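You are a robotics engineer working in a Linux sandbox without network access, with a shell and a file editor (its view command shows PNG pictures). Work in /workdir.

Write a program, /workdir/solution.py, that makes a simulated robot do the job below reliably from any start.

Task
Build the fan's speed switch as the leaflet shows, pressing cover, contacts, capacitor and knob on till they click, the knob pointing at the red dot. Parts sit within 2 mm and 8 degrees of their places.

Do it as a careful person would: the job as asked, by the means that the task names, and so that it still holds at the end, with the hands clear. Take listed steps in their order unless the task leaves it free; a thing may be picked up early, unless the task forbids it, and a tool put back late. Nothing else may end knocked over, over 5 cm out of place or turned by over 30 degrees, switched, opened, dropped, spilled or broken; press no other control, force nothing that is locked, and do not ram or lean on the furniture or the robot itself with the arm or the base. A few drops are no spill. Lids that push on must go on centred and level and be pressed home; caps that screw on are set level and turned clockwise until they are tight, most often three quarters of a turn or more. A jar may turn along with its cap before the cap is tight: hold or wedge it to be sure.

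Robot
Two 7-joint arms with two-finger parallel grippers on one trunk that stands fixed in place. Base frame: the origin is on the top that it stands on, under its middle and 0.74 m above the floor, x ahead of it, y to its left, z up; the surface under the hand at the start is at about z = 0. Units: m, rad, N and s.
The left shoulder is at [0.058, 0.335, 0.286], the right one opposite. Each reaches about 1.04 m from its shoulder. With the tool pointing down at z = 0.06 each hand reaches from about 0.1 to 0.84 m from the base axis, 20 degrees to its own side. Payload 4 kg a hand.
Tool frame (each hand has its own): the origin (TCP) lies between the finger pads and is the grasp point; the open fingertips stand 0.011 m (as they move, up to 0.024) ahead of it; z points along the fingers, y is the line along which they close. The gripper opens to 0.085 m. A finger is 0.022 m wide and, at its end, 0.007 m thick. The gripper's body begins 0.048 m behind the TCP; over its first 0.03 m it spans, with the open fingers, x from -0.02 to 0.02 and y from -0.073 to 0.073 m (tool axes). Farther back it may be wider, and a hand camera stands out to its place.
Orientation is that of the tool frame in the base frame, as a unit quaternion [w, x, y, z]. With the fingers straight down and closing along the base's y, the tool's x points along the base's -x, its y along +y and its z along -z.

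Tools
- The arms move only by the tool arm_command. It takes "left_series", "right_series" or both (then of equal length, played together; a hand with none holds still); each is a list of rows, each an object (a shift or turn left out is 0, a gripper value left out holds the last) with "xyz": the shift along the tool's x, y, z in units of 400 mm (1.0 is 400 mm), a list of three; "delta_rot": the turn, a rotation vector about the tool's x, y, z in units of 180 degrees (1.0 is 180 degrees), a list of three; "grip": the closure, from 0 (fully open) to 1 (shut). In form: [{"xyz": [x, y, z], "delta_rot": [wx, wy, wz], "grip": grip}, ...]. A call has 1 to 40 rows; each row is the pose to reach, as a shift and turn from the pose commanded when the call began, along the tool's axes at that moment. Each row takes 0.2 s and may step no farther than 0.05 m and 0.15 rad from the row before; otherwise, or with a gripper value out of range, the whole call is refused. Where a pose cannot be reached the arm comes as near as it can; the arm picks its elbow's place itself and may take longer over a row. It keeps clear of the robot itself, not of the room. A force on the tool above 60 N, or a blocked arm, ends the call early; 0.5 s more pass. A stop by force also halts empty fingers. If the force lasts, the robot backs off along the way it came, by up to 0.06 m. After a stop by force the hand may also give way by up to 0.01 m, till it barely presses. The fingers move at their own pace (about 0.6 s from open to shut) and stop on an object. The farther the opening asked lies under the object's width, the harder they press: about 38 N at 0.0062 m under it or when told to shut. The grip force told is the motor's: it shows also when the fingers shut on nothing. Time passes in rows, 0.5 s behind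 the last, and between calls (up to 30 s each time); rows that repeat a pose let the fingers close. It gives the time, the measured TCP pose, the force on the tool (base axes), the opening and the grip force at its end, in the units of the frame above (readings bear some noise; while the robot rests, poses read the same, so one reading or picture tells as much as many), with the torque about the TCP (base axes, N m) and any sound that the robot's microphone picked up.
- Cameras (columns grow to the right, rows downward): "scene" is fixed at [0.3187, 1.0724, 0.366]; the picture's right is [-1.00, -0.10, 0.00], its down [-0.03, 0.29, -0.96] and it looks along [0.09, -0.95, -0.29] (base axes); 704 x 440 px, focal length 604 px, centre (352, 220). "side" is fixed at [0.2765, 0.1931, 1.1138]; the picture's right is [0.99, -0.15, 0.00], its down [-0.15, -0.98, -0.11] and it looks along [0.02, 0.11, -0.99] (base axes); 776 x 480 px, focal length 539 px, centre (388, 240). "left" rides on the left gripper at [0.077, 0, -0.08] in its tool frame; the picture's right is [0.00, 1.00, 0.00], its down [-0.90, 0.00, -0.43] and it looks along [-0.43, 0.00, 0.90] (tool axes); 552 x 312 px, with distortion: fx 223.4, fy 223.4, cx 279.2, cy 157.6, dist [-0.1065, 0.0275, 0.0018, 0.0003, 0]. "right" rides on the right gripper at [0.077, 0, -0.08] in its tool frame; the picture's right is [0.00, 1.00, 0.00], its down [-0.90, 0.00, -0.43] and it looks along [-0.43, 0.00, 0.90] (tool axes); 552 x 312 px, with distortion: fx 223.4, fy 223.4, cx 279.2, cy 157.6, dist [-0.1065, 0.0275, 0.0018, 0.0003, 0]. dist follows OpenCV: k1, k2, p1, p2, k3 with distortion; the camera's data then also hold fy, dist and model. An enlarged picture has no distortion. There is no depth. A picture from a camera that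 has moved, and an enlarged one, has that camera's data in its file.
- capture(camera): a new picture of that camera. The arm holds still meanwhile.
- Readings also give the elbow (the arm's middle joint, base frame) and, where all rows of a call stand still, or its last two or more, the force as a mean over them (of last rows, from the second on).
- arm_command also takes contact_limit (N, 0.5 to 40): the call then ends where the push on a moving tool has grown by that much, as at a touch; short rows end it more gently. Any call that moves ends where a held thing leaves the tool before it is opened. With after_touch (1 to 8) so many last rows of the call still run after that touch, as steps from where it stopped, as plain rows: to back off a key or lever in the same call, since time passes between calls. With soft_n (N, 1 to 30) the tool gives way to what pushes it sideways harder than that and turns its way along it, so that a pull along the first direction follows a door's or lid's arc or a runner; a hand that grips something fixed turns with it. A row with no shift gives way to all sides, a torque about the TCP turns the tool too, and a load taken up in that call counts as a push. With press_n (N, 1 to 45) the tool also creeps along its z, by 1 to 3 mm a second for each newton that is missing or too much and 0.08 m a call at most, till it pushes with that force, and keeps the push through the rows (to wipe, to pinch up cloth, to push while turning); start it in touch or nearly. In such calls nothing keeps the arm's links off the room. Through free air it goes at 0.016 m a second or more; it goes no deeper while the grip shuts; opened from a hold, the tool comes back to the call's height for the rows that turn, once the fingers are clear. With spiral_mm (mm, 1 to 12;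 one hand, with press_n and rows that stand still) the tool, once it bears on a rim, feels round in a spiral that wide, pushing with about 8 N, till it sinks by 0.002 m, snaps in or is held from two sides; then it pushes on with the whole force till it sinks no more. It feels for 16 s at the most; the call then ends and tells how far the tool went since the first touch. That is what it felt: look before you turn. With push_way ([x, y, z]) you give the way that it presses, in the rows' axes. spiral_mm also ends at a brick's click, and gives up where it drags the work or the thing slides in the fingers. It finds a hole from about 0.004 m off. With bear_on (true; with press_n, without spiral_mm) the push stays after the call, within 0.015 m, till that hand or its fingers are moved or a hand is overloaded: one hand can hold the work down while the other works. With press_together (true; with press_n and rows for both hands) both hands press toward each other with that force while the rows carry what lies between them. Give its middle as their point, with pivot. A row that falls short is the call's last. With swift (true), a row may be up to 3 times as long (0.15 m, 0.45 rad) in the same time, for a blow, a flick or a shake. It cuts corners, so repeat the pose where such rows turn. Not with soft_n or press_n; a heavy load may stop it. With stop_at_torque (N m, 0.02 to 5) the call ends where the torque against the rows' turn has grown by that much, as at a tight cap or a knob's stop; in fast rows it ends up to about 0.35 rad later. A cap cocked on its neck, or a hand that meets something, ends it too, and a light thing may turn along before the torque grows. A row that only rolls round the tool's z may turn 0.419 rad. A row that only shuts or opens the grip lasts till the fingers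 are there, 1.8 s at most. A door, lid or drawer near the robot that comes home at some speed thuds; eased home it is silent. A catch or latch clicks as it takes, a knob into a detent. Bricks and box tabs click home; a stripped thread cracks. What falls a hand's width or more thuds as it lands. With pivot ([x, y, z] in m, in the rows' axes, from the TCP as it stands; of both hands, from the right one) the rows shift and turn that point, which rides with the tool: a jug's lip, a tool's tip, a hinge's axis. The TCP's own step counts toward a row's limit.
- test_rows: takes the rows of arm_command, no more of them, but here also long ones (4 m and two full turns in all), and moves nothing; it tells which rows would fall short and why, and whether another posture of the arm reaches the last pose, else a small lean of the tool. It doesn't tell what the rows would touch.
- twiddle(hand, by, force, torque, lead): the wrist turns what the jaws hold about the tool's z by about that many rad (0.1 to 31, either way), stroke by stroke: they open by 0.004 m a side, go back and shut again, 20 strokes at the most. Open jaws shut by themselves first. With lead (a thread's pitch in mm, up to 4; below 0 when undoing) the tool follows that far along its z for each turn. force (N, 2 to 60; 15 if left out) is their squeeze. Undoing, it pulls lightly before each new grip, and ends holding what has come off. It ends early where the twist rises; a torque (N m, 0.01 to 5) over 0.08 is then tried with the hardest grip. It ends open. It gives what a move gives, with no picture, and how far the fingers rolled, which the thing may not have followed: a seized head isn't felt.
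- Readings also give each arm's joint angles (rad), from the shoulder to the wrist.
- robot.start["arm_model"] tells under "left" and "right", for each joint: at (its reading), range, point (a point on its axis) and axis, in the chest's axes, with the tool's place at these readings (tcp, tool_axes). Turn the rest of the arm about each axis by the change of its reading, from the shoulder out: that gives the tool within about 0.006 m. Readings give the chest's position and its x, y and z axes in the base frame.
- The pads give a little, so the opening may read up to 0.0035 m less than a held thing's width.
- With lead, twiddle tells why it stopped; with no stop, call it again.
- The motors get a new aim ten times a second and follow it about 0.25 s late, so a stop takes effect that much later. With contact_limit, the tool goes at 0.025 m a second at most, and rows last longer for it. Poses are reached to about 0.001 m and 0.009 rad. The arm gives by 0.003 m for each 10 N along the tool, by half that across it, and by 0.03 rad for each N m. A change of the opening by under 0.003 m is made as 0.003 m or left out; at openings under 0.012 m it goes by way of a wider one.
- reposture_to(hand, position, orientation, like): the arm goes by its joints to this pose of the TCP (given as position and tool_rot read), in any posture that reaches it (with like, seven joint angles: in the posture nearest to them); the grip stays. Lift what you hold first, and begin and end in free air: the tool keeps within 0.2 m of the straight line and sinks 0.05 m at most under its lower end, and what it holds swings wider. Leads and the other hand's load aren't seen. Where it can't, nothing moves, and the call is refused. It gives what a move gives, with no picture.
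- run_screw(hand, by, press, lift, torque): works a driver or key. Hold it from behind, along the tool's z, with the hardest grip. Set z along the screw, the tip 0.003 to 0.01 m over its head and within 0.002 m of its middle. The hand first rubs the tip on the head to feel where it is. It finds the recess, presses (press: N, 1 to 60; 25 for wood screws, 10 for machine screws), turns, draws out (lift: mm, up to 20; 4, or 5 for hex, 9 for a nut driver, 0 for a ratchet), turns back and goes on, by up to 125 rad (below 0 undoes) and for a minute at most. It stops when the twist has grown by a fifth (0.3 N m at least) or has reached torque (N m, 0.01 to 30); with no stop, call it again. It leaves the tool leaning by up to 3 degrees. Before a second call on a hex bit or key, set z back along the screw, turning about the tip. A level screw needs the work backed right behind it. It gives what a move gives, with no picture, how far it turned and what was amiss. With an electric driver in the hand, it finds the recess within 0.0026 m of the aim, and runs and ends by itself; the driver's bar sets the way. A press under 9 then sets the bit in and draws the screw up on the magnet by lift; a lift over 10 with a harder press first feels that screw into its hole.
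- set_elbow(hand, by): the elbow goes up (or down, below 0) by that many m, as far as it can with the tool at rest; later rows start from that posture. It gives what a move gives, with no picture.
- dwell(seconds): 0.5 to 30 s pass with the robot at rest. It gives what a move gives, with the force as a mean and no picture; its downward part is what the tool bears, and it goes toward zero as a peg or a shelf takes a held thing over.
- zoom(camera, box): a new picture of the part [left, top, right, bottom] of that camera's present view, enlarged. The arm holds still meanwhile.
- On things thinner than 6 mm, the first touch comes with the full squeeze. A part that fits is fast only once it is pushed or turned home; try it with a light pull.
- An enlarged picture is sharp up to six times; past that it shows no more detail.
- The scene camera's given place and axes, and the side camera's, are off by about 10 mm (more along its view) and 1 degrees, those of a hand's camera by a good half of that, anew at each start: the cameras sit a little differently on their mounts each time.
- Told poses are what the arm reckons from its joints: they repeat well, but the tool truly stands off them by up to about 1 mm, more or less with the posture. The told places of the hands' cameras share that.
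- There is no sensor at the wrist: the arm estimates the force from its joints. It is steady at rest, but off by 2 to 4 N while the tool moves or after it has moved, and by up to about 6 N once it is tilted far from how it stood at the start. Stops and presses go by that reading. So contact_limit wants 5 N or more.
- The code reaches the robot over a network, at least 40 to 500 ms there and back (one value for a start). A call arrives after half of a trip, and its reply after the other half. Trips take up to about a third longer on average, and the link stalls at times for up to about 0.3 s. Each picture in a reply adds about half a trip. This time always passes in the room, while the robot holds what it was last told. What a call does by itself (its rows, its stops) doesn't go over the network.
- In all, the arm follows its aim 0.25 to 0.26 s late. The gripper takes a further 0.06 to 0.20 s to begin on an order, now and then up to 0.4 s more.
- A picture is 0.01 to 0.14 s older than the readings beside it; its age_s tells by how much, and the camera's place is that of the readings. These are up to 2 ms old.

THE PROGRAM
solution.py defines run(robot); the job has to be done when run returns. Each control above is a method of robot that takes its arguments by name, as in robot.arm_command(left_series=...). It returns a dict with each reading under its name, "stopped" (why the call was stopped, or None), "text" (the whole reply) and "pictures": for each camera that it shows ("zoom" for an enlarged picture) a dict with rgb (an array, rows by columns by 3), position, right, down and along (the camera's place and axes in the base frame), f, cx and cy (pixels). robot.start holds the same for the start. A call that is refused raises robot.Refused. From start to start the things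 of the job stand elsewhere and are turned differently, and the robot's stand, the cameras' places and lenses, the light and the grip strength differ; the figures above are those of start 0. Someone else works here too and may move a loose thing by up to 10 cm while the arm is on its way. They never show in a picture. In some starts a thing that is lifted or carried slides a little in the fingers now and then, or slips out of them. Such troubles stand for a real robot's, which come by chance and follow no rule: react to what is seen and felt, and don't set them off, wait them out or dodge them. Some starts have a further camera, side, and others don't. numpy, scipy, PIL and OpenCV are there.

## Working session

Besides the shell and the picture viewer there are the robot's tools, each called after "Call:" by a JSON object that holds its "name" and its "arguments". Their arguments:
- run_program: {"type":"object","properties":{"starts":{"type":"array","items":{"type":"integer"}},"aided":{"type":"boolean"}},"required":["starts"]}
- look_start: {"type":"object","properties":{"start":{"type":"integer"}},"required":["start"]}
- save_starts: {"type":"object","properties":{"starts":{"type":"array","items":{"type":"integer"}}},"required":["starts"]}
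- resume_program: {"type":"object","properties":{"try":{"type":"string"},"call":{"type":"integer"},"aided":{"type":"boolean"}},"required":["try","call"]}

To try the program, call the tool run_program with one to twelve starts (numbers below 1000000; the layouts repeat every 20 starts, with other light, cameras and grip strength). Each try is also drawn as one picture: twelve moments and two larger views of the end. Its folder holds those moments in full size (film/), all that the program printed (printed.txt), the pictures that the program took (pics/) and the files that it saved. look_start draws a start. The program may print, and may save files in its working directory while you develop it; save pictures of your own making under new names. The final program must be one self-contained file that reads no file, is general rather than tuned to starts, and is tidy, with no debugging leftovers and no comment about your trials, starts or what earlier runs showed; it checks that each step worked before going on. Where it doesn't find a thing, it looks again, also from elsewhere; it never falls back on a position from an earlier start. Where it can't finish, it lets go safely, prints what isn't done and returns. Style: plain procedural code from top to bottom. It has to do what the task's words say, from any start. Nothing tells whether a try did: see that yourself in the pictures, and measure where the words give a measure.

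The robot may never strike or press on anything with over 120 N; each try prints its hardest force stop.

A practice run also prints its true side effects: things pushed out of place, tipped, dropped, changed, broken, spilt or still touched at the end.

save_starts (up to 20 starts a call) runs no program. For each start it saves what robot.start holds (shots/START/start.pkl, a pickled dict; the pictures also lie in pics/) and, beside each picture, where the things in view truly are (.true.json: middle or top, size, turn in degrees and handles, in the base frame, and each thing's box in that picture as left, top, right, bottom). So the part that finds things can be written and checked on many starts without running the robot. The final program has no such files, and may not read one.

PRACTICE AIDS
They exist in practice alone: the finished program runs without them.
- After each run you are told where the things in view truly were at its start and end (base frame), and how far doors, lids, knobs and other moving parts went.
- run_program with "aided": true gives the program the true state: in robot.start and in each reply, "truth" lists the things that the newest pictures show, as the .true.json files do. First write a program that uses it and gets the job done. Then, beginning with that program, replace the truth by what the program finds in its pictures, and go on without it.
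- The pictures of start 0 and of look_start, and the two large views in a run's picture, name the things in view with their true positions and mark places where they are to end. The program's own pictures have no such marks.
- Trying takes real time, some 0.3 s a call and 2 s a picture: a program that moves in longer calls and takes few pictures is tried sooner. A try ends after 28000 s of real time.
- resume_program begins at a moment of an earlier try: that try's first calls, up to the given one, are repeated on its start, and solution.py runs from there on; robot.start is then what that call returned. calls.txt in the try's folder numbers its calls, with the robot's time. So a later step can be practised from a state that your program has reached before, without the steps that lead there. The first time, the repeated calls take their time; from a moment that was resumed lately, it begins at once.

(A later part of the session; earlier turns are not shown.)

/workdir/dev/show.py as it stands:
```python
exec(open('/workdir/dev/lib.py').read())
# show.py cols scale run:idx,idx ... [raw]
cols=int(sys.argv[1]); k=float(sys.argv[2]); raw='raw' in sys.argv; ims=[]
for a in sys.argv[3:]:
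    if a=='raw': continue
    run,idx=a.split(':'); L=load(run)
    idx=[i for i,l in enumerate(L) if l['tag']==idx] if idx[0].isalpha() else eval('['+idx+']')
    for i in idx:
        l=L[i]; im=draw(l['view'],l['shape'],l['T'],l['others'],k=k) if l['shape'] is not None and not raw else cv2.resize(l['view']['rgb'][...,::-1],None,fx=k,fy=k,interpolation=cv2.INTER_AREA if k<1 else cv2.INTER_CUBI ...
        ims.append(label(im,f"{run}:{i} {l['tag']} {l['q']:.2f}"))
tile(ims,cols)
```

```bash
cd /workdir && ls runs/028_start446/pics | head -5; head -8 runs/028_start446/trace.txt | cut -c1-200; grep park runs/025_start421/trace.txt | cut -c1-170; OMP_NUM_THREADS=1 python dev/show.py 3 1 028_start445:68,69,73 028_start459:79,80
```

```text
000_left.json
000_left.png
000_right.json
000_right.png
000_scene.json
    send r draw_in 2  {'contact_limit': 20} to [ 358.  -318.2  187.6] err [-0.4 -0.2 -0.4] F [0.5, -1.3, -1.6] op 0.0853 el [ 0.204 -0.052  0.567] 0.27 q7 -2.005  t 1.8
    send r draw_in 2  {'contact_limit': 20} to [ 342.1 -301.3  193.8] err [-0.3 -0.4  0.4] F [0.6, -0.4, -1.8] op 0.0853 el [ 0.176 -0.044  0.573] 0.27 q7 -1.981  t 3.7
   set_elbow -0.0121 [-2.002, -0.85, -1.264, 2.136, -0.808, 1.408, -1.943] [0.1849, -0.0349, 0.5588] None 4.8
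    send r draw_in 2  {'contact_limit': 20} to [ 326.1 -284.3  200. ] err [-0.3  0.2  0. ] F [0.2, -2.2, -1.8] op 0.0853 el [ 0.153 -0.026  0.562] 0.28 q7 -1.93  t 6.7
    send l draw_in 14   to [326.1 284.3 200. ] err [-0.8 -0.   0.1] F [0.0, -0.8, -0.1] op 0.0853 el [0.086 0.333 0.706] 0.01 q7 -2.128  t 10.2
!!! TROUBLE go_over the left arm finds no place to look from
    send l go_over 5 gap 0.0850  to [404.5 223.4 191.1] err [ 0.7 -0.7  0.7] F [0.0, 1.3, -1.3] op 0.0853 el [0.173 0.316 0.691] 0.02 q7 -1.838  t 12.3
   set_elbow 0.09999999999999998 [0.173, 0.274, -0.154, 1.948, 0.052, 0.923, -1.838] [0.1719, 0.3159, 0.691] None 13.3
    send r park 8   to [ 292.1 -445.9  199.9] err [-0.8  0.1 -0.3] F [1.7, -0.6, -0.8] op 0.0853 el [ 0.071 -0.338  0.706] 0.00 q7 2.248  t 22.6
    send r park 7   to [ 205.9 -557.2  200. ] err [-0.2 -0.1 -0.4] F [1.4, -0.3, 1.0] op 0.0853 el [ 0.081 -0.347  0.706] 0.01 q7 2.07  t 24.6
    send l park 10   to [266.7 170.8 146.8] err [-0.3  0.4  0.2] F [2.2, 1.2, 1.0] op 0.0308 el [0.111 0.294 0.702] 0.00 q7 0.56  t 213.0
    send l park 10   to [303.1 447.4 200. ] err [ 0.1 -0.1 -0.2] F [2.6, -0.7, -0.4] op 0.0308 el [0.086 0.334 0.706] 0.01 q7 0.593  t 215.6
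    send r park 12   to [ 157.8 -581.7  200. ] err [-0.5  0.2 -0.9] F [-0.1, -2.1, 0.6] op 0.0853 el [ 0.081 -0.349  0.706] 0.01 q7 0.752  t 321.8
```

View /workdir/dev/m.png

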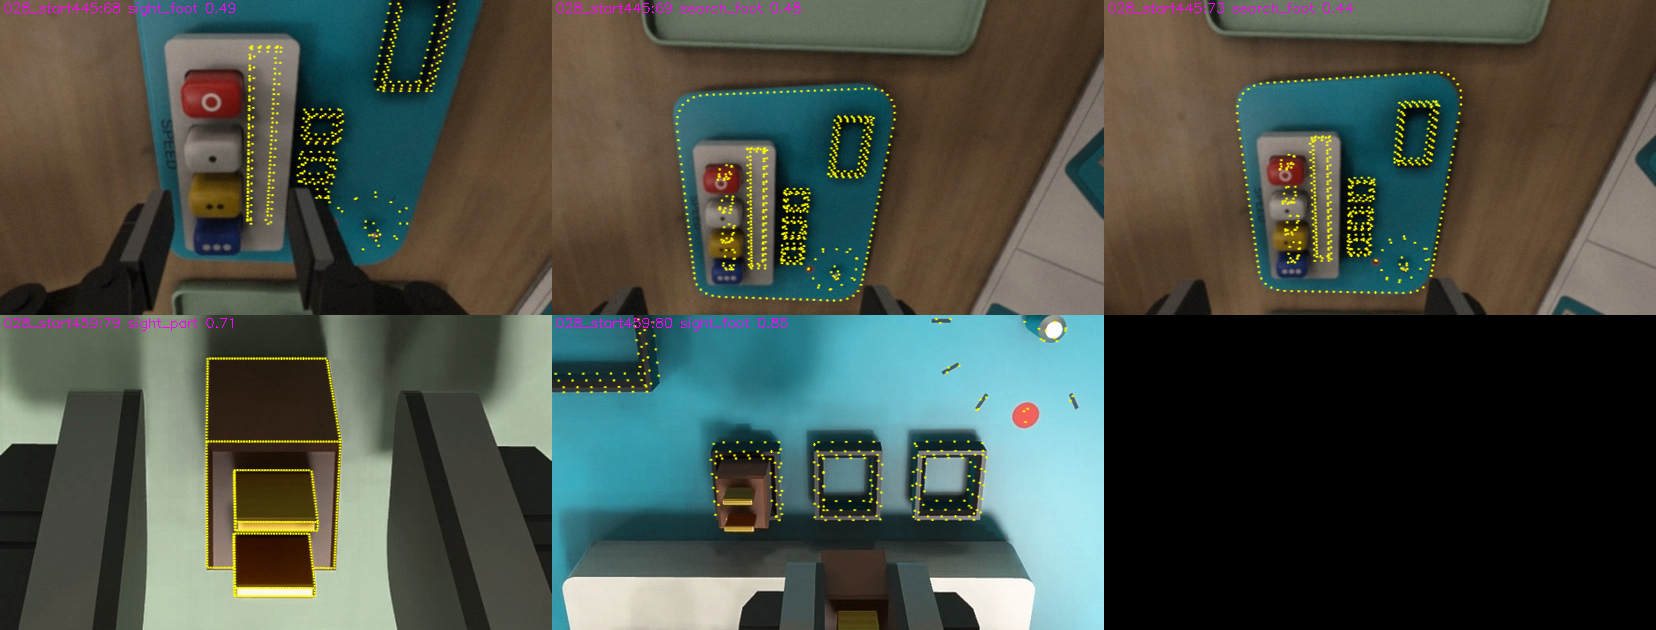

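Call:
{"name": "save_starts", "arguments": {"starts": [446,438]}}

```text
shots/446: start.pkl, pics/000_scene.true.json, pics/000_right.true.json, pics/000_left.true.json, pics/000_side.true.json
shots/438: start.pkl, pics/000_scene.true.json, pics/000_right.true.json, pics/000_left.true.json, pics/000_side.true.json
```

```bash
cd /workdir && ls && wc -l src/*.py && cat dev/b.sh && cat src/p10_base.py src/p20_mesh.py src/p30_parts.py
```

```text
dev
pics
runs
shots
solution.py
src
start0
   74 src/p10_base.py
   54 src/p20_mesh.py
   89 src/p30_parts.py
  142 src/p40_fit.py
   58 src/p45_search.py
   84 src/p47_colour.py
  301 src/p50_arm.py
   79 src/p55_cameras.py
  101 src/p60_room.py
  156 src/p70_foot.py
   82 src/p75_find.py
   60 src/p80_loose.py
  108 src/p85_pick.py
  156 src/p90_fit.py
   77 src/p95_run.py
 1621 total
#!/bin/bash
cd /workdir; cat src/p*.py $@ dev/debug.py > solution.py; python -c "import ast;ast.parse(open('solution.py').read())"
"""Builds the fan's speed switch: latch bar, springs, keys, cover, contacts, capacitor, knob.

Parts are found by fitting the edges of simple 3D shapes to the hand cameras' pictures. Each part is
measured again in the fingers, together with the fan foot, before it is set in its place.
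Poses are 4x4 matrices in metres; shapes are drawn in millimetres, with the origin under their middle.
"""
import cv2
import numpy as np
from scipy.optimize import least_squares
from scipy.spatial.transform import Rotation

MM = 0.001
UP = np.array([0.0, 0.0, 1.0])


# ---------------------------------------------------------------- poses

def wrap(angle):
    return (angle + np.pi) % (2 * np.pi) - np.pi


def unit(v):
    return v / np.maximum(np.linalg.norm(v, axis=-1, keepdims=True), 1e-12)


def pose(position=(0, 0, 0), rotation=np.eye(3)):
    T = np.eye(4)
    T[:3, :3], T[:3, 3] = rotation, position
    return T


def turn(vector):
    return Rotation.from_rotvec(vector).as_matrix()


def turn_of(rotation):
    return Rotation.from_matrix(rotation[:3, :3]).as_rotvec()


def upright(x, y, z, yaw):
    return pose((x, y, z), turn((0, 0, yaw)))


def yaw_of(T):
    return np.arctan2(T[1, 0] - T[0, 1], T[0, 0] + T[1, 1])


def inverse(T):
    return pose(-T[:3, :3].T @ T[:3, 3], T[:3, :3].T)


def apply(T, points):
    return np.asarray(points) @ T[:3, :3].T + T[:3, 3]


def shifted(T, shift):
    return pose(T[:3, 3] + shift, T[:3, :3])


def raised(T, height):
    return shifted(T, height * UP)


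def nudged(T, step):
    """T moved by a shift and a turn (six numbers) in its own axes."""
    return T @ pose(step[:3], turn(step[3:]))


def difference(A, B):
    """The six numbers that nudge A onto B."""
    D = inverse(A) @ B
    return np.r_[D[:3, 3], turn_of(D)]


# ---------------------------------------------------------------- shapes

def oblong(width, depth, z, radius=0.0, x=0.0, y=0.0, slope=0.0):
    """A level (or sloping) rectangle, with round corners if a radius is given."""
    points = []
    for corner, (sx, sy) in enumerate(((1, 1), (-1, 1), (-1, -1), (1, -1))):
        for a in np.pi / 2 * (corner + np.linspace(0, 1, 5 if radius else 1)):
            v = sy * (depth / 2 - radius) + radius * np.sin(a)
            points.append((x + sx * (width / 2 - radius) + radius * np.cos(a), y + v, z + slope * v))
    return np.array(points)


def circle(radius, z, x=0.0, y=0.0, corners=32):
    a = np.arange(corners) * 2 * np.pi / corners
    return np.stack([x + radius * np.cos(a), y + radius * np.sin(a), np.full(corners, z)], 1)


def solid(*rings, sharp=0.6):
    """The closed surface through a stack of rings: its triangles, and its edges with their faces' normals."""
    a = np.array(rings) * MM
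    b = np.roll(a, -1, axis=1)
    sides = unit(np.cross(b[1:] - a[:-1], a[1:] - b[:-1]))
    caps = [np.broadcast_to(sign * unit(np.cross(a[i], b[i]).sum(0)), a[:1].shape) for i, sign in ((0, -1), (-1, 1))]
    faces = np.concatenate([caps[0], sides, caps[1]])
    edges = np.concatenate([np.stack([a, b], 2), np.stack([a[:-1], a[1:]], 2)]).reshape(-1, 2, 3)
    normals = np.concatenate([np.stack([faces[:-1], faces[1:]], 2),
                              np.stack([sides, np.roll(sides, 1, axis=1)], 2)]).reshape(-1, 2, 3)
    hubs = np.broadcast_to(a.mean(1, keepdims=True), a.shape)
    triangles = np.concatenate([np.stack([a[:-1], b[:-1], b[1:]], 2), np.stack([a[:-1], b[1:], a[1:]], 2),
                                np.stack([hubs[:1], b[:1], a[:1]], 2), np.stack([hubs[-1:], a[-1:], b[-1:]], 2)])
    creases = 0.6 * ((normals[:, 0] * normals[:, 1]).sum(1) < np.cos(sharp))
    return {'triangles': triangles.reshape(-1, 3, 3), 'edges': edges, 'normals': normals, 'creases': creases}


def box(width, depth, bottom, top, x=0.0, y=0.0):
    return solid(oblong(width, depth, bottom, x=x, y=y), oblong(width, depth, top, x=x, y=y))


def marking(outline):
    """An outline drawn on a face that looks up."""
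    a = np.array(outline) * MM
    return {'triangles': np.zeros((0, 3, 3)), 'edges': np.stack([a, np.roll(a, -1, axis=0)], 1),
            'normals': np.tile(UP, (len(a), 2, 1)), 'creases': np.ones(len(a))}


def joined(*pieces):
    return {key: np.concatenate([piece[key] for piece in pieces]) for key in pieces[0]}




def moved(shape, T):
    return {**shape, 'triangles': apply(T, shape['triangles']), 'edges': apply(T, shape['edges']),
            'normals': shape['normals'] @ T[:3, :3].T}
def socket(width, depth, x, y, height, wall, lead):
    rims = ((wall, 0), (wall, height), (lead, height), (0, height - 1.25), (0, 0))
    return solid(*[oblong(width + 2 * out, depth + 2 * out, DECK + z, x=x, y=y) for out, z in rims])


def foot_fittings():
    """What stands on the fan foot: posts, latch channel, sockets, the knob's shaft and its dial."""
    posts = [solid(oblong(4, 8, DECK, x=x, y=POST_Y), oblong(4, 8, POST_TOP - 1.4, x=x, y=POST_Y),
                   oblong(1.2, 5.2, POST_TOP, x=x, y=POST_Y)) for x in POST_X]
    contacts = [socket(12.5, 14.5, x, 11, 7, 2.3, 1.3) for x in POST_X[1:]]
    shaft = solid(*[circle(r, z, *DIAL, corners=16) for r, z in ((3, DECK), (3, 35.7), (1.8, 36.9))])
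    ticks = [marking(oblong(4.5, 0.9, DECK, x=23) @ turn((0, 0, k * np.pi / 6)).T + (*DIAL, 0)) for k in range(12)]
    return joined(*posts, socket(104.6, 10.6, 0, -21, 4, 2.1, 2.1), *contacts, socket(38.6, 20.6, -56, 49, 8, 2.5, 1.3),
                  shaft, *ticks)


def foot_outline():
    outline = oblong(188, 161, DECK, 21)
    outline[:, 0] *= 1 + outline[:, 1] / 2100
    return marking(outline)


def key_shape(dots):
    rims = ((0, 3), (0.1, 22.4), (0.5, 23.9), (1.6, 25), (3.1, 25.4))
    body = solid(*[oblong(15.9 - 2 * inset, 25.1 - 2 * inset, z, 4.9 - inset) for inset, z in rims], sharp=0.7)
    marks = [circle(1.85, 25.4, y=5.2 * (i - (dots - 1) / 2), corners=16) for i in range(dots)]
    marks = marks or [circle(3.6, 25.4, corners=16), circle(2.55, 25.4, corners=16)]
    return joined(solid(oblong(20, 29, 0, 3), oblong(20, 29, 3, 3)), body, *map(marking, marks))


def finger_reach(opening):
    """How far the fingertips stand ahead of the TCP."""
    return np.sqrt(0.0575 ** 2 - (opening / 2 - 0.0055) ** 2) - 0.033


def finger_shape(opening, grown=0.0):
    tip, gap = finger_reach(opening) / MM, opening / MM / 2
    pieces = []
    for side in (-1, 1):
        pad = ((22, 37.3), (22, 4), (19.6, 1.2), (14, 0))
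        pieces.append(solid(*[oblong(w + 2 * grown, 6.6 + 2 * grown, tip - z + grown, y=side * (gap + 3.3))
                              for w, z in pad]))
        back = ((14, 22, 70), (14, 12, 32), (12, 7.2, 26), (12, 7.1, 8.4), (12, 4.9, 4.8))
        pieces.append(solid(*[oblong(w + 2 * grown, t + 2 * grown, tip - z + grown, y=side * (gap + 6.6 + t / 2))
                              for w, t, z in back]))
    return joined(*pieces)


DECK, POST_TOP, POST_X, POST_Y, DIAL = 24.0, 50.0, (-39, -13, 13, 39), -45.0, (58.0, 51.0)
TRAY_FLOOR, TRAY_DISTANCE, TRAY_DEPTH = 3.5 * MM, 0.24, 0.02
ON_GROUND = (3 * MM, 3 * MM, 0.3 * MM, 0.001, 0.001, 0.05)
COLOURS = {'teal': (189, 14, 0.45, 1), 'green': (108, 52, 0.09, 0.4)}
TINTS = {'green': (0, 0), 'grey': (0.11, 0.1), 'cream': (0.16, -0.05), 'wood': (0.31, -0.12), 'brown': (0.45, -0.2),
         'red': (0.9, 0), 'yellow': (0.32, -0.8), 'blue': (-0.15, 0.55), 'teal': (-0.7, 0.2)}
FRONT_AND_BACK, SIDES, ALL_ROUND = (0, np.pi), (np.pi / 2, -np.pi / 2), np.arange(12) * np.pi / 6
PITCHES, TILTS = np.arange(-5, 6) * 0.11, (-0.4, -0.28, -0.16, 0.16, 0.28, 0.4)
FITTINGS = foot_fittings()
FOOT = joined(FITTINGS, foot_outline())

# size: of the part; grips: the tool's headings at which it can be held, and width: its width there;
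# tip: height of the fingertips over its underside; period: the turn after which it looks the same.
KINDS = {
    'latch bar': dict(tints='grey dark', size=(104, 10, 16), grips=FRONT_AND_BACK, width=2.4, tip=6.0, period=np.pi, shape=joined(
        box(104, 10, 0, 2), box(104, 2.3, 2, 10.2), *[box(13, 2.3, 10.2, 15.9, x=x) for x in POST_X])),
    'spring': dict(tints='grey dark', size=(12, 12, 13), grips=FRONT_AND_BACK, width=12, tip=4.0, period=0, shape=solid(
        circle(6.05, 0.8), circle(6.05, 12), circle(5, 12), circle(5, 0.8))),
    'cover': dict(tints='grey', size=(120, 57, 20), grips=FRONT_AND_BACK, width=57, tip=9.5, period=2 * np.pi, shape=joined(
        solid(oblong(120, 57, 0, 4), oblong(120, 57, 19.8, 4)),
        *[marking(oblong(17.2, 26.2, 19.8, 4, x=x, y=-8)) for x in POST_X])),
    'contact': dict(tints='brown yellow', size=(12, 14, 24), grips=SIDES, width=12, tip=10.0, period=np.pi, shape=joined(
        box(12, 14, 0, 15.6), box(7, 0.9, 15.6, 23.5, y=3.5), box(7, 0.9, 15.6, 23.5, y=-3.5))),
    'capacitor': dict(tints='grey dark', size=(38, 20, 29), grips=FRONT_AND_BACK, width=20, tip=13.0, period=np.pi, shape=box(38.1, 20.1, 0, 27.8)),
    'knob': dict(tints='cream glare', size=(32, 32, 19), grips=ALL_ROUND, width=31.5, tip=5.0, period=2 * np.pi, shape=joined(
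        solid(circle(15.7, 0), circle(15.6, 17.2), circle(14.05, 18.7), sharp=0.5),
        marking(oblong(2.7, 12, 18.7, y=-7)))),
}
KEYS = ('red key', 'white key', 'yellow key', 'blue key')
KINDS.update({name: dict(tints=tint, size=(20, 29, 25), grips=FRONT_AND_BACK, width=25, tip=10.0, period=np.pi, shape=key_shape(dots))
              for dots, (name, tint) in enumerate(zip(KEYS, ('red', 'grey', 'yellow', 'blue')))})

# The leaflet's steps. place: on the foot; entry: the height over it at which the part meets its guide, and guided: at
# which it can be let go; release: how far the fingers have room to open; thumbs: their gap for pressing it home.
STEPS = [dict(kind='latch bar', place=(0, -21, DECK), entry=4, guided=1.4, release=6),
         *[dict(kind='spring', place=(x, POST_Y, DECK), entry=26, guided=17, release=4) for x in POST_X],
         *[dict(kind=key, place=(x, POST_Y, DECK + 13), entry=13, guided=5, release=6) for key, x in zip(KEYS, POST_X)],
         dict(kind='cover', place=(0, -37, DECK), entry=38, guided=5, release=6, thumbs=47),
         *[dict(kind='contact', place=(x, 11, DECK), entry=7, guided=3.6, release=3.2, thumbs=0) for x in POST_X[1:]],
         dict(kind='capacitor', place=(-56, 49, DECK), entry=8, guided=6.4, release=6, thumbs=0),
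         dict(kind='knob', place=(*DIAL, DECK), entry=13, guided=6, release=6, thumbs=0)]
```

```bash
cd /workdir && cat src/p40_fit.py src/p45_search.py src/p47_colour.py
```

```text
# ---------------------------------------------------------------- fitting shapes to pictures

def view_of(picture, camera):
    """A picture without distortion, prepared for edge finding, seen from the pose camera."""
    rgb = picture['rgb']
    f, centre = picture['f'], np.array([picture['cx'], picture['cy']]) - 0.5
    if picture.get('dist') is not None:
        K = np.array([[f, 0, centre[0]], [0, picture.get('fy', f), centre[1]], [0, 0, 1]])
        square = np.array([[f, 0, centre[0]], [0, f, centre[1]], [0, 0, 1]])
        rgb = cv2.undistort(rgb, K, np.array(picture['dist'], float), None, square)
    tones = cv2.GaussianBlur(rgb.astype(np.float32), (0, 0), 0.7)
    return {'rgb': rgb, 'tones': tones, 'f': f, 'centre': centre, 'camera': camera,
            'size': np.array(rgb.shape[1::-1])}


def project(view, points):
    """Pixels and depths of points given in the base frame."""
    q = apply(inverse(view['camera']), points)
    depth = np.maximum(q[..., 2], 1e-3)
    return view['centre'] + view['f'] * q[..., :2] / depth[..., None], depth


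def on_plane(view, pixels, z):
    """Where the rays through these pixels meet the level z."""
    xy = (np.asarray(pixels, float) - view['centre']) / view['f']
    rays = np.concatenate([xy, np.ones_like(xy[..., :1])], -1) @ view['camera'][:3, :3].T
    origin = view['camera'][:3, 3]
    return origin + rays * ((z - origin[2]) / np.minimum(rays[..., 2:], -1e-6))


def in_picture(view, pixels, margin=3):
    return ((pixels >= margin) & (pixels <= view['size'] - 1 - margin)).all(-1)


def hidden(view, points, things):
    """Which points lie behind one of the things, each a shape with its pose."""
    pixels, depth = project(view, points)
    covered = np.zeros(len(points), bool)
    if not len(points):
        return covered
    spots = np.c_[pixels, np.ones(len(pixels))].T
    for shape, T in things:
        corners, depths = project(view, apply(T, shape['triangles']))
        u, v = corners[:, 1] - corners[:, 0], corners[:, 2] - corners[:, 0]
        keep = ((u[:, 0] * v[:, 1] - u[:, 1] * v[:, 0] < -0.05) & (depths.min(1) > 0.01)
                & (corners.max(1) > pixels.min(0)).all(1) & (corners.min(1) < pixels.max(0)).all(1))
        if keep.any():
            frames = np.concatenate([corners[keep], np.ones((keep.sum(), 3, 1))], 2).transpose(0, 2, 1)
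            shares = np.linalg.inv(frames) @ spots
            nearness = (shares / depths[keep][:, :, None]).sum(1)
            covered |= ((shares.min(1) > -1e-6) & (nearness * (depth - 0.4 * MM) > 1)).any(0)
    return covered


def balanced(weights, directions):
    """The weights, with more for edges of a rare direction: they alone fix a long part along its length."""
    common = ((directions @ directions.T) ** 2) ** 4 @ weights
    fair = weights / (common + 0.05 * weights.sum()) ** 0.8
    return fair * weights.sum() / max(fair.sum(), 1e-9)


def edge_points(view, shape, T, others=(), count=400):
    """Points along the shape's visible edges, in its own frame: place, direction and weight."""
    eye = apply(inverse(T), view['camera'][:3, 3])
    edges = shape['edges']
    facing = ((eye - edges.mean(1))[:, None] * shape['normals']).sum(2) > 0
    weights = np.where(facing[:, 0] != facing[:, 1], 1.0, shape['creases'] * facing[:, 0])
    ends = project(view, apply(T, edges))[0]
    keep = (weights > 0) & (ends.max(1) > 0).all(1) & (ends.min(1) < view['size']).all(1)
    index = np.flatnonzero(keep)
    lengths = np.minimum(np.linalg.norm(ends[index, 1] - ends[index, 0], axis=1), view['size'][0])
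    reach = np.r_[0, np.cumsum(lengths)]
    spacing = max(reach[-1] / count, 2.0)
    stations = np.arange(spacing / 2, reach[-1], spacing)
    which = np.searchsorted(reach, stations) - 1
    share, index = (stations - reach[which]) / lengths[which], index[which]
    along = edges[index, 1] - edges[index, 0]
    points = edges[index, 0] + share[:, None] * along
    world = apply(T, points)
    seen = in_picture(view, project(view, world)[0]) & ~hidden(view, world, [(shape, T), *others])
    ends, weights = ends[index[seen]], weights[index[seen]]
    return {'at': points[seen], 'along': unit(along[seen]), 'weight': balanced(weights, unit(ends[:, 1] - ends[:, 0]))}


def image_edges(view, points, T):
    """Pixels of the edge points, and the unit normals of the edges there."""
    pixels = project(view, apply(T, points['at']))[0]
    along = unit(project(view, apply(T, points['at'] + 1e-4 * points['along']))[0] - pixels)
    return pixels, np.stack([-along[:, 1], along[:, 0]], 1)


def match_edges(view, pixels, normals, reach):
    """For each point, the offset in pixels to the best edge across it, and that edge's strength (0 to 1)."""
    steps = np.arange(-np.ceil(reach) - 2, np.ceil(reach) + 2.1, 0.5)
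    tangents = np.stack([normals[:, 1], -normals[:, 0]], 1)
    line = pixels[:, None] + steps[None, :, None] * normals[:, None]
    profile = 0
    for side in (-1.5, 0, 1.5):
        spots = (line + side * tangents[:, None]).astype(np.float32)
        profile = profile + cv2.remap(view['tones'], spots, None, cv2.INTER_LINEAR, None, cv2.BORDER_REPLICATE) / 3
    slope = np.linalg.norm(profile[:, 2:] - profile[:, :-2], axis=2)
    before, here, after = slope[:, :-2], slope[:, 1:-1], slope[:, 2:]
    offsets = steps[2:-2] + 0.25 * (before - after) / np.minimum(before - 2 * here + after, -1e-9)
    contrast = here / (profile[:, 2:-2].mean(2) + 40)
    strength = np.where((here >= before) & (here > after), contrast ** 2 / (contrast ** 2 + 0.05 ** 2), 0)
    liking = strength * contrast ** 0.25 * np.exp(-0.5 * (np.clip(offsets, -99, 99) / (0.6 * reach)) ** 2)
    best = np.arange(len(pixels)), liking.argmax(1)
    return np.clip(offsets[best], -reach - 2, reach + 2), strength[best]


def edge_rates(view, points, T, normals):
    """How far each edge point moves across its edge, in pixels, for each of the six nudges of T."""
    M = inverse(view['camera']) @ T
    q = apply(M, points['at'])
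    across = np.c_[normals, -(normals * q[:, :2]).sum(1) / q[:, 2]] * (view['f'] / q[:, 2:]) @ M[:3, :3]
    return np.c_[across, np.cross(points['at'], across)]


def refine(view, shape, T, prior, spread, others=(), reaches=(6, 4, 3, 2, 2, 1.5, 1.5), count=500):
    """Fits T to the picture's edges, held to the pose prior by the six spreads. Gives the pose and its quality."""
    firmness = np.diag(1 / np.square(spread))
    quality = 0.0
    for i, reach in enumerate(reaches):
        if i % 3 == 0:
            points = edge_points(view, shape, T, others, count)
            if len(points['at']) < 12:
                return T, 0.0
        pixels, normals = image_edges(view, points, T)
        offsets, strength = match_edges(view, pixels, normals, reach)
        rates = edge_rates(view, points, T, normals)
        error, step = difference(prior, T), np.zeros(6)
        for _ in range(4):
            misfit = (offsets - rates @ step) / (0.5 * reach)
            weights = points['weight'] * strength / (1 + misfit ** 2) ** 2 * 60 / len(offsets)
            weighted = rates.T * weights
            step = np.linalg.solve(weighted @ rates + firmness, weighted @ offsets - firmness @ error)
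        T = nudged(T, step)
        agree = strength * np.exp(-0.5 * ((offsets - rates @ step) / 1.2) ** 2)
        quality = float((points['weight'] * agree).sum() / points['weight'].sum())
    return T, quality


def edge_field(view, cell):
    """The picture's edges on a grid of cell pixels: strength as length, twice the direction as angle."""
    small = cv2.resize(view['tones'], None, fx=1 / cell, fy=1 / cell, interpolation=cv2.INTER_AREA)
    gx, gy = cv2.Sobel(small, -1, 1, 0, scale=0.125), cv2.Sobel(small, -1, 0, 1, scale=0.125)
    xx, xy, yy = (gx * gx).sum(2), (gx * gy).sum(2), (gy * gy).sum(2)
    contrast = np.sqrt(xx + yy) / (small.mean(2) + 40)
    field = np.dstack([xx - yy, 2 * xy]) * (contrast / (contrast + 0.08) / (xx + yy + 1e-6))[..., None]
    field = np.pad(cv2.GaussianBlur(field, (0, 0), 0.5), ((1, 1), (1, 1), (0, 0)))
    return np.ascontiguousarray(field, np.float32).view(np.complex64)[..., 0]


def search(view, shape, guesses, shifts, step, others, best, count=200):
    """Tries each guessed pose at each shift (spaced by step). Gives the best distinct poses."""
    depth = project(view, guesses[0][:3, 3] + shifts.mean(0))[1]
    cell = max(1.0, 0.8 * step * view['f'] / depth)
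    field = edge_field(view, cell)
    back = inverse(view['camera'])
    moves = (shifts @ back[:3, :3].T).astype(np.float32)
    scores = np.zeros((len(guesses), len(shifts)))
    for i, T in enumerate(guesses):
        points = edge_points(view, shape, T, others, count)
        if len(points['at']) < 12:
            continue
        normals = image_edges(view, points, T)[1]
        wanted = (points['weight'] * (normals[:, 0] - 1j * normals[:, 1]) ** 2).astype(np.complex64)
        q = apply(back @ T, points['at']).astype(np.float32)
        scale = np.float32(view['f'] / cell) / (q[:, 2] + moves[:, 2:])
        u, v = [np.clip((q[:, k] + moves[:, k:k + 1]) * scale + np.float32((view['centre'][k] + 0.5) / cell + 1),
                        0, field.shape[1 - k] - 1).astype(np.int32) for k in (0, 1)]
        scores[i] = (field[v, u] @ wanted).real / points['weight'].sum()
    corners = shape['edges'][::max(1, len(shape['edges']) // 20), 0]
    found = []
    for flat in np.argsort(-scores, axis=None)[:3000]:
        i, k = divmod(flat, len(shifts))
        T = shifted(guesses[i], shifts[k])
        spots = apply(T, corners)
        if all(np.linalg.norm(spots - other, axis=1).max() > 2.5 * step for _, other in found):
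            found.append((T, spots))
            if len(found) == best:
                break
    return [T for T, _ in found]


def grid(first, second, step):
    """Shifts over the rectangle that two vectors and their opposites span."""
    a, b = [np.linspace(-1, 1, 2 * int(np.ceil(np.linalg.norm(v) / step)) + 1) for v in (first, second)]
    return (a[:, None, None] * np.array(first) + b[:, None] * np.array(second)).reshape(-1, 3)


def fits_of(view, shape, guesses, shifts, step, spread, others=(), best=4):
    """The few poses that fit the picture best among the guesses and shifts, each with its quality."""
    first = np.clip(1.3 * step * view['f'] / project(view, guesses[0][:3, 3])[1], 3, 12)
    return [refine(view, shape, T, T, spread, others, np.geomspace(first, 1.5, 6))
            for T in search(view, shape, guesses, shifts, step, others, best)]


def locate(view, shape, guesses, shifts, step, spread, others=()):
    return max(fits_of(view, shape, guesses, shifts, step, spread, others), key=lambda fit: fit[1])


# ---------------------------------------------------------------- colours

def hsv_of(rgb):
    """Hue in degrees, saturation and value."""
    rgb = np.asarray(rgb, np.float32)
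    return np.moveaxis(cv2.cvtColor(rgb.reshape(-1, 1, 3) / 255, cv2.COLOR_RGB2HSV).reshape(rgb.shape), -1, 0)


def colour_is(name, rgb):
    hue, saturation, value = hsv_of(rgb)
    middle, half, least, most = COLOURS[name]
    return (abs((hue - middle + 180) % 360 - 180) <= half) & (saturation >= least) & (saturation <= most) & (value > 0.1)


def tray_tone(view):
    """The trays' colour in this picture, as logarithms; None if it shows too little of them."""
    green = colour_is('green', view['tones'])
    return np.log(np.median(view['tones'][green], 0) + 4) if green.mean() > 0.04 else None


def tint_masks(view):
    """For each tint, the pixels of a mosaic that have it. Taken against the trays' colour, tints bear no cast."""
    tones = cv2.GaussianBlur(view['tones'], (0, 0), 1)
    logs = np.log(tones + 4) - view['tray tone']
    red, blue = logs[..., 0] - logs[..., 1], logs[..., 2] - logs[..., 1]
    nearest = np.argmin([np.hypot(red - a, blue - b) for a, b in TINTS.values()], 0)
    masks = {name: nearest == i for i, name in enumerate(TINTS)}
    masks['brown'] |= masks['wood'] & (share_within(masks['wood'], 30) < 0.3)
    masks['dark'] = tones[..., 1] < 0.42 * cv2.medianBlur(view['rgb'][..., 1].copy(), 121)
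    masks['glare'] = tones.max(2) > 245
    return masks


def silhouette(view, things):
    mask = np.zeros(view['rgb'].shape[:2], np.uint8)
    for shape, T in things:
        pixels, depths = project(view, apply(T, shape['triangles']))
        for corners in np.clip(pixels[depths.min(1) > 0.01], -9999, 9999).round().astype(np.int32):
            cv2.fillConvexPoly(mask, corners, 1)
    return mask > 0


def distance_to(mask):
    return cv2.distanceTransform((~mask).astype(np.uint8), cv2.DIST_L2, 3)


def colours_at(view, points):
    """The picture's colours at a grid of points; black where it doesn't show them."""
    pixels, depth = project(view, points)
    pixels = np.where(depth[..., None] > 0.01, np.clip(pixels, -9, 9999), -9).astype(np.float32)
    return cv2.remap(view['tones'], pixels, None, cv2.INTER_LINEAR)


def level_grid(centre, half, cell, z):
    steps = np.arange(-round(half / cell), round(half / cell) + 1) * cell
    x, y = np.meshgrid(centre[0] + steps, centre[1] + steps, indexing='ij')
    return np.dstack([x, y, np.full_like(x, z)])


def share_within(mask, radius):
    """For each cell, the share of the cells within the radius that the mask holds."""
    disc = cv2.getStructuringElement(cv2.MORPH_ELLIPSE, (2 * round(radius) + 1,) * 2).astype(np.float32)
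    return cv2.filter2D(mask.astype(np.float32), -1, disc / disc.sum(), borderType=cv2.BORDER_CONSTANT)


def rough_foot(views):
    """Where the pictures show the teal foot between its two trays, roughly, and how sure that is (0 to 3)."""
    cell = 0.01
    floor = level_grid((0.2, 0), 0.8, cell, 0.015)
    colours = [colours_at(view, floor) for view in views]
    teal, green = [np.max([share_within(colour_is(name, rgb), 0.085 / cell) for rgb in colours], 0)
                   for name in ('teal', 'green')]
    best = 0.0, None
    for yaw in np.arange(0, np.pi, np.pi / 60):
        x, y = TRAY_DISTANCE / cell * np.array([np.cos(yaw), np.sin(yaw)])
        trays = [cv2.warpAffine(green, np.array([[1, 0, side * y], [0, 1, side * x]]), green.shape) for side in (-1, 1)]
        score = teal * (1 + sum(trays))
        if score.max() > best[0]:
            x, y, _ = floor[np.unravel_index(score.argmax(), score.shape)]
            faces_robot = np.cos(yaw) * y - np.sin(yaw) * x > 0
            best = score.max(), upright(x, y, 0, yaw if faces_robot else yaw - np.pi)
    return best
```

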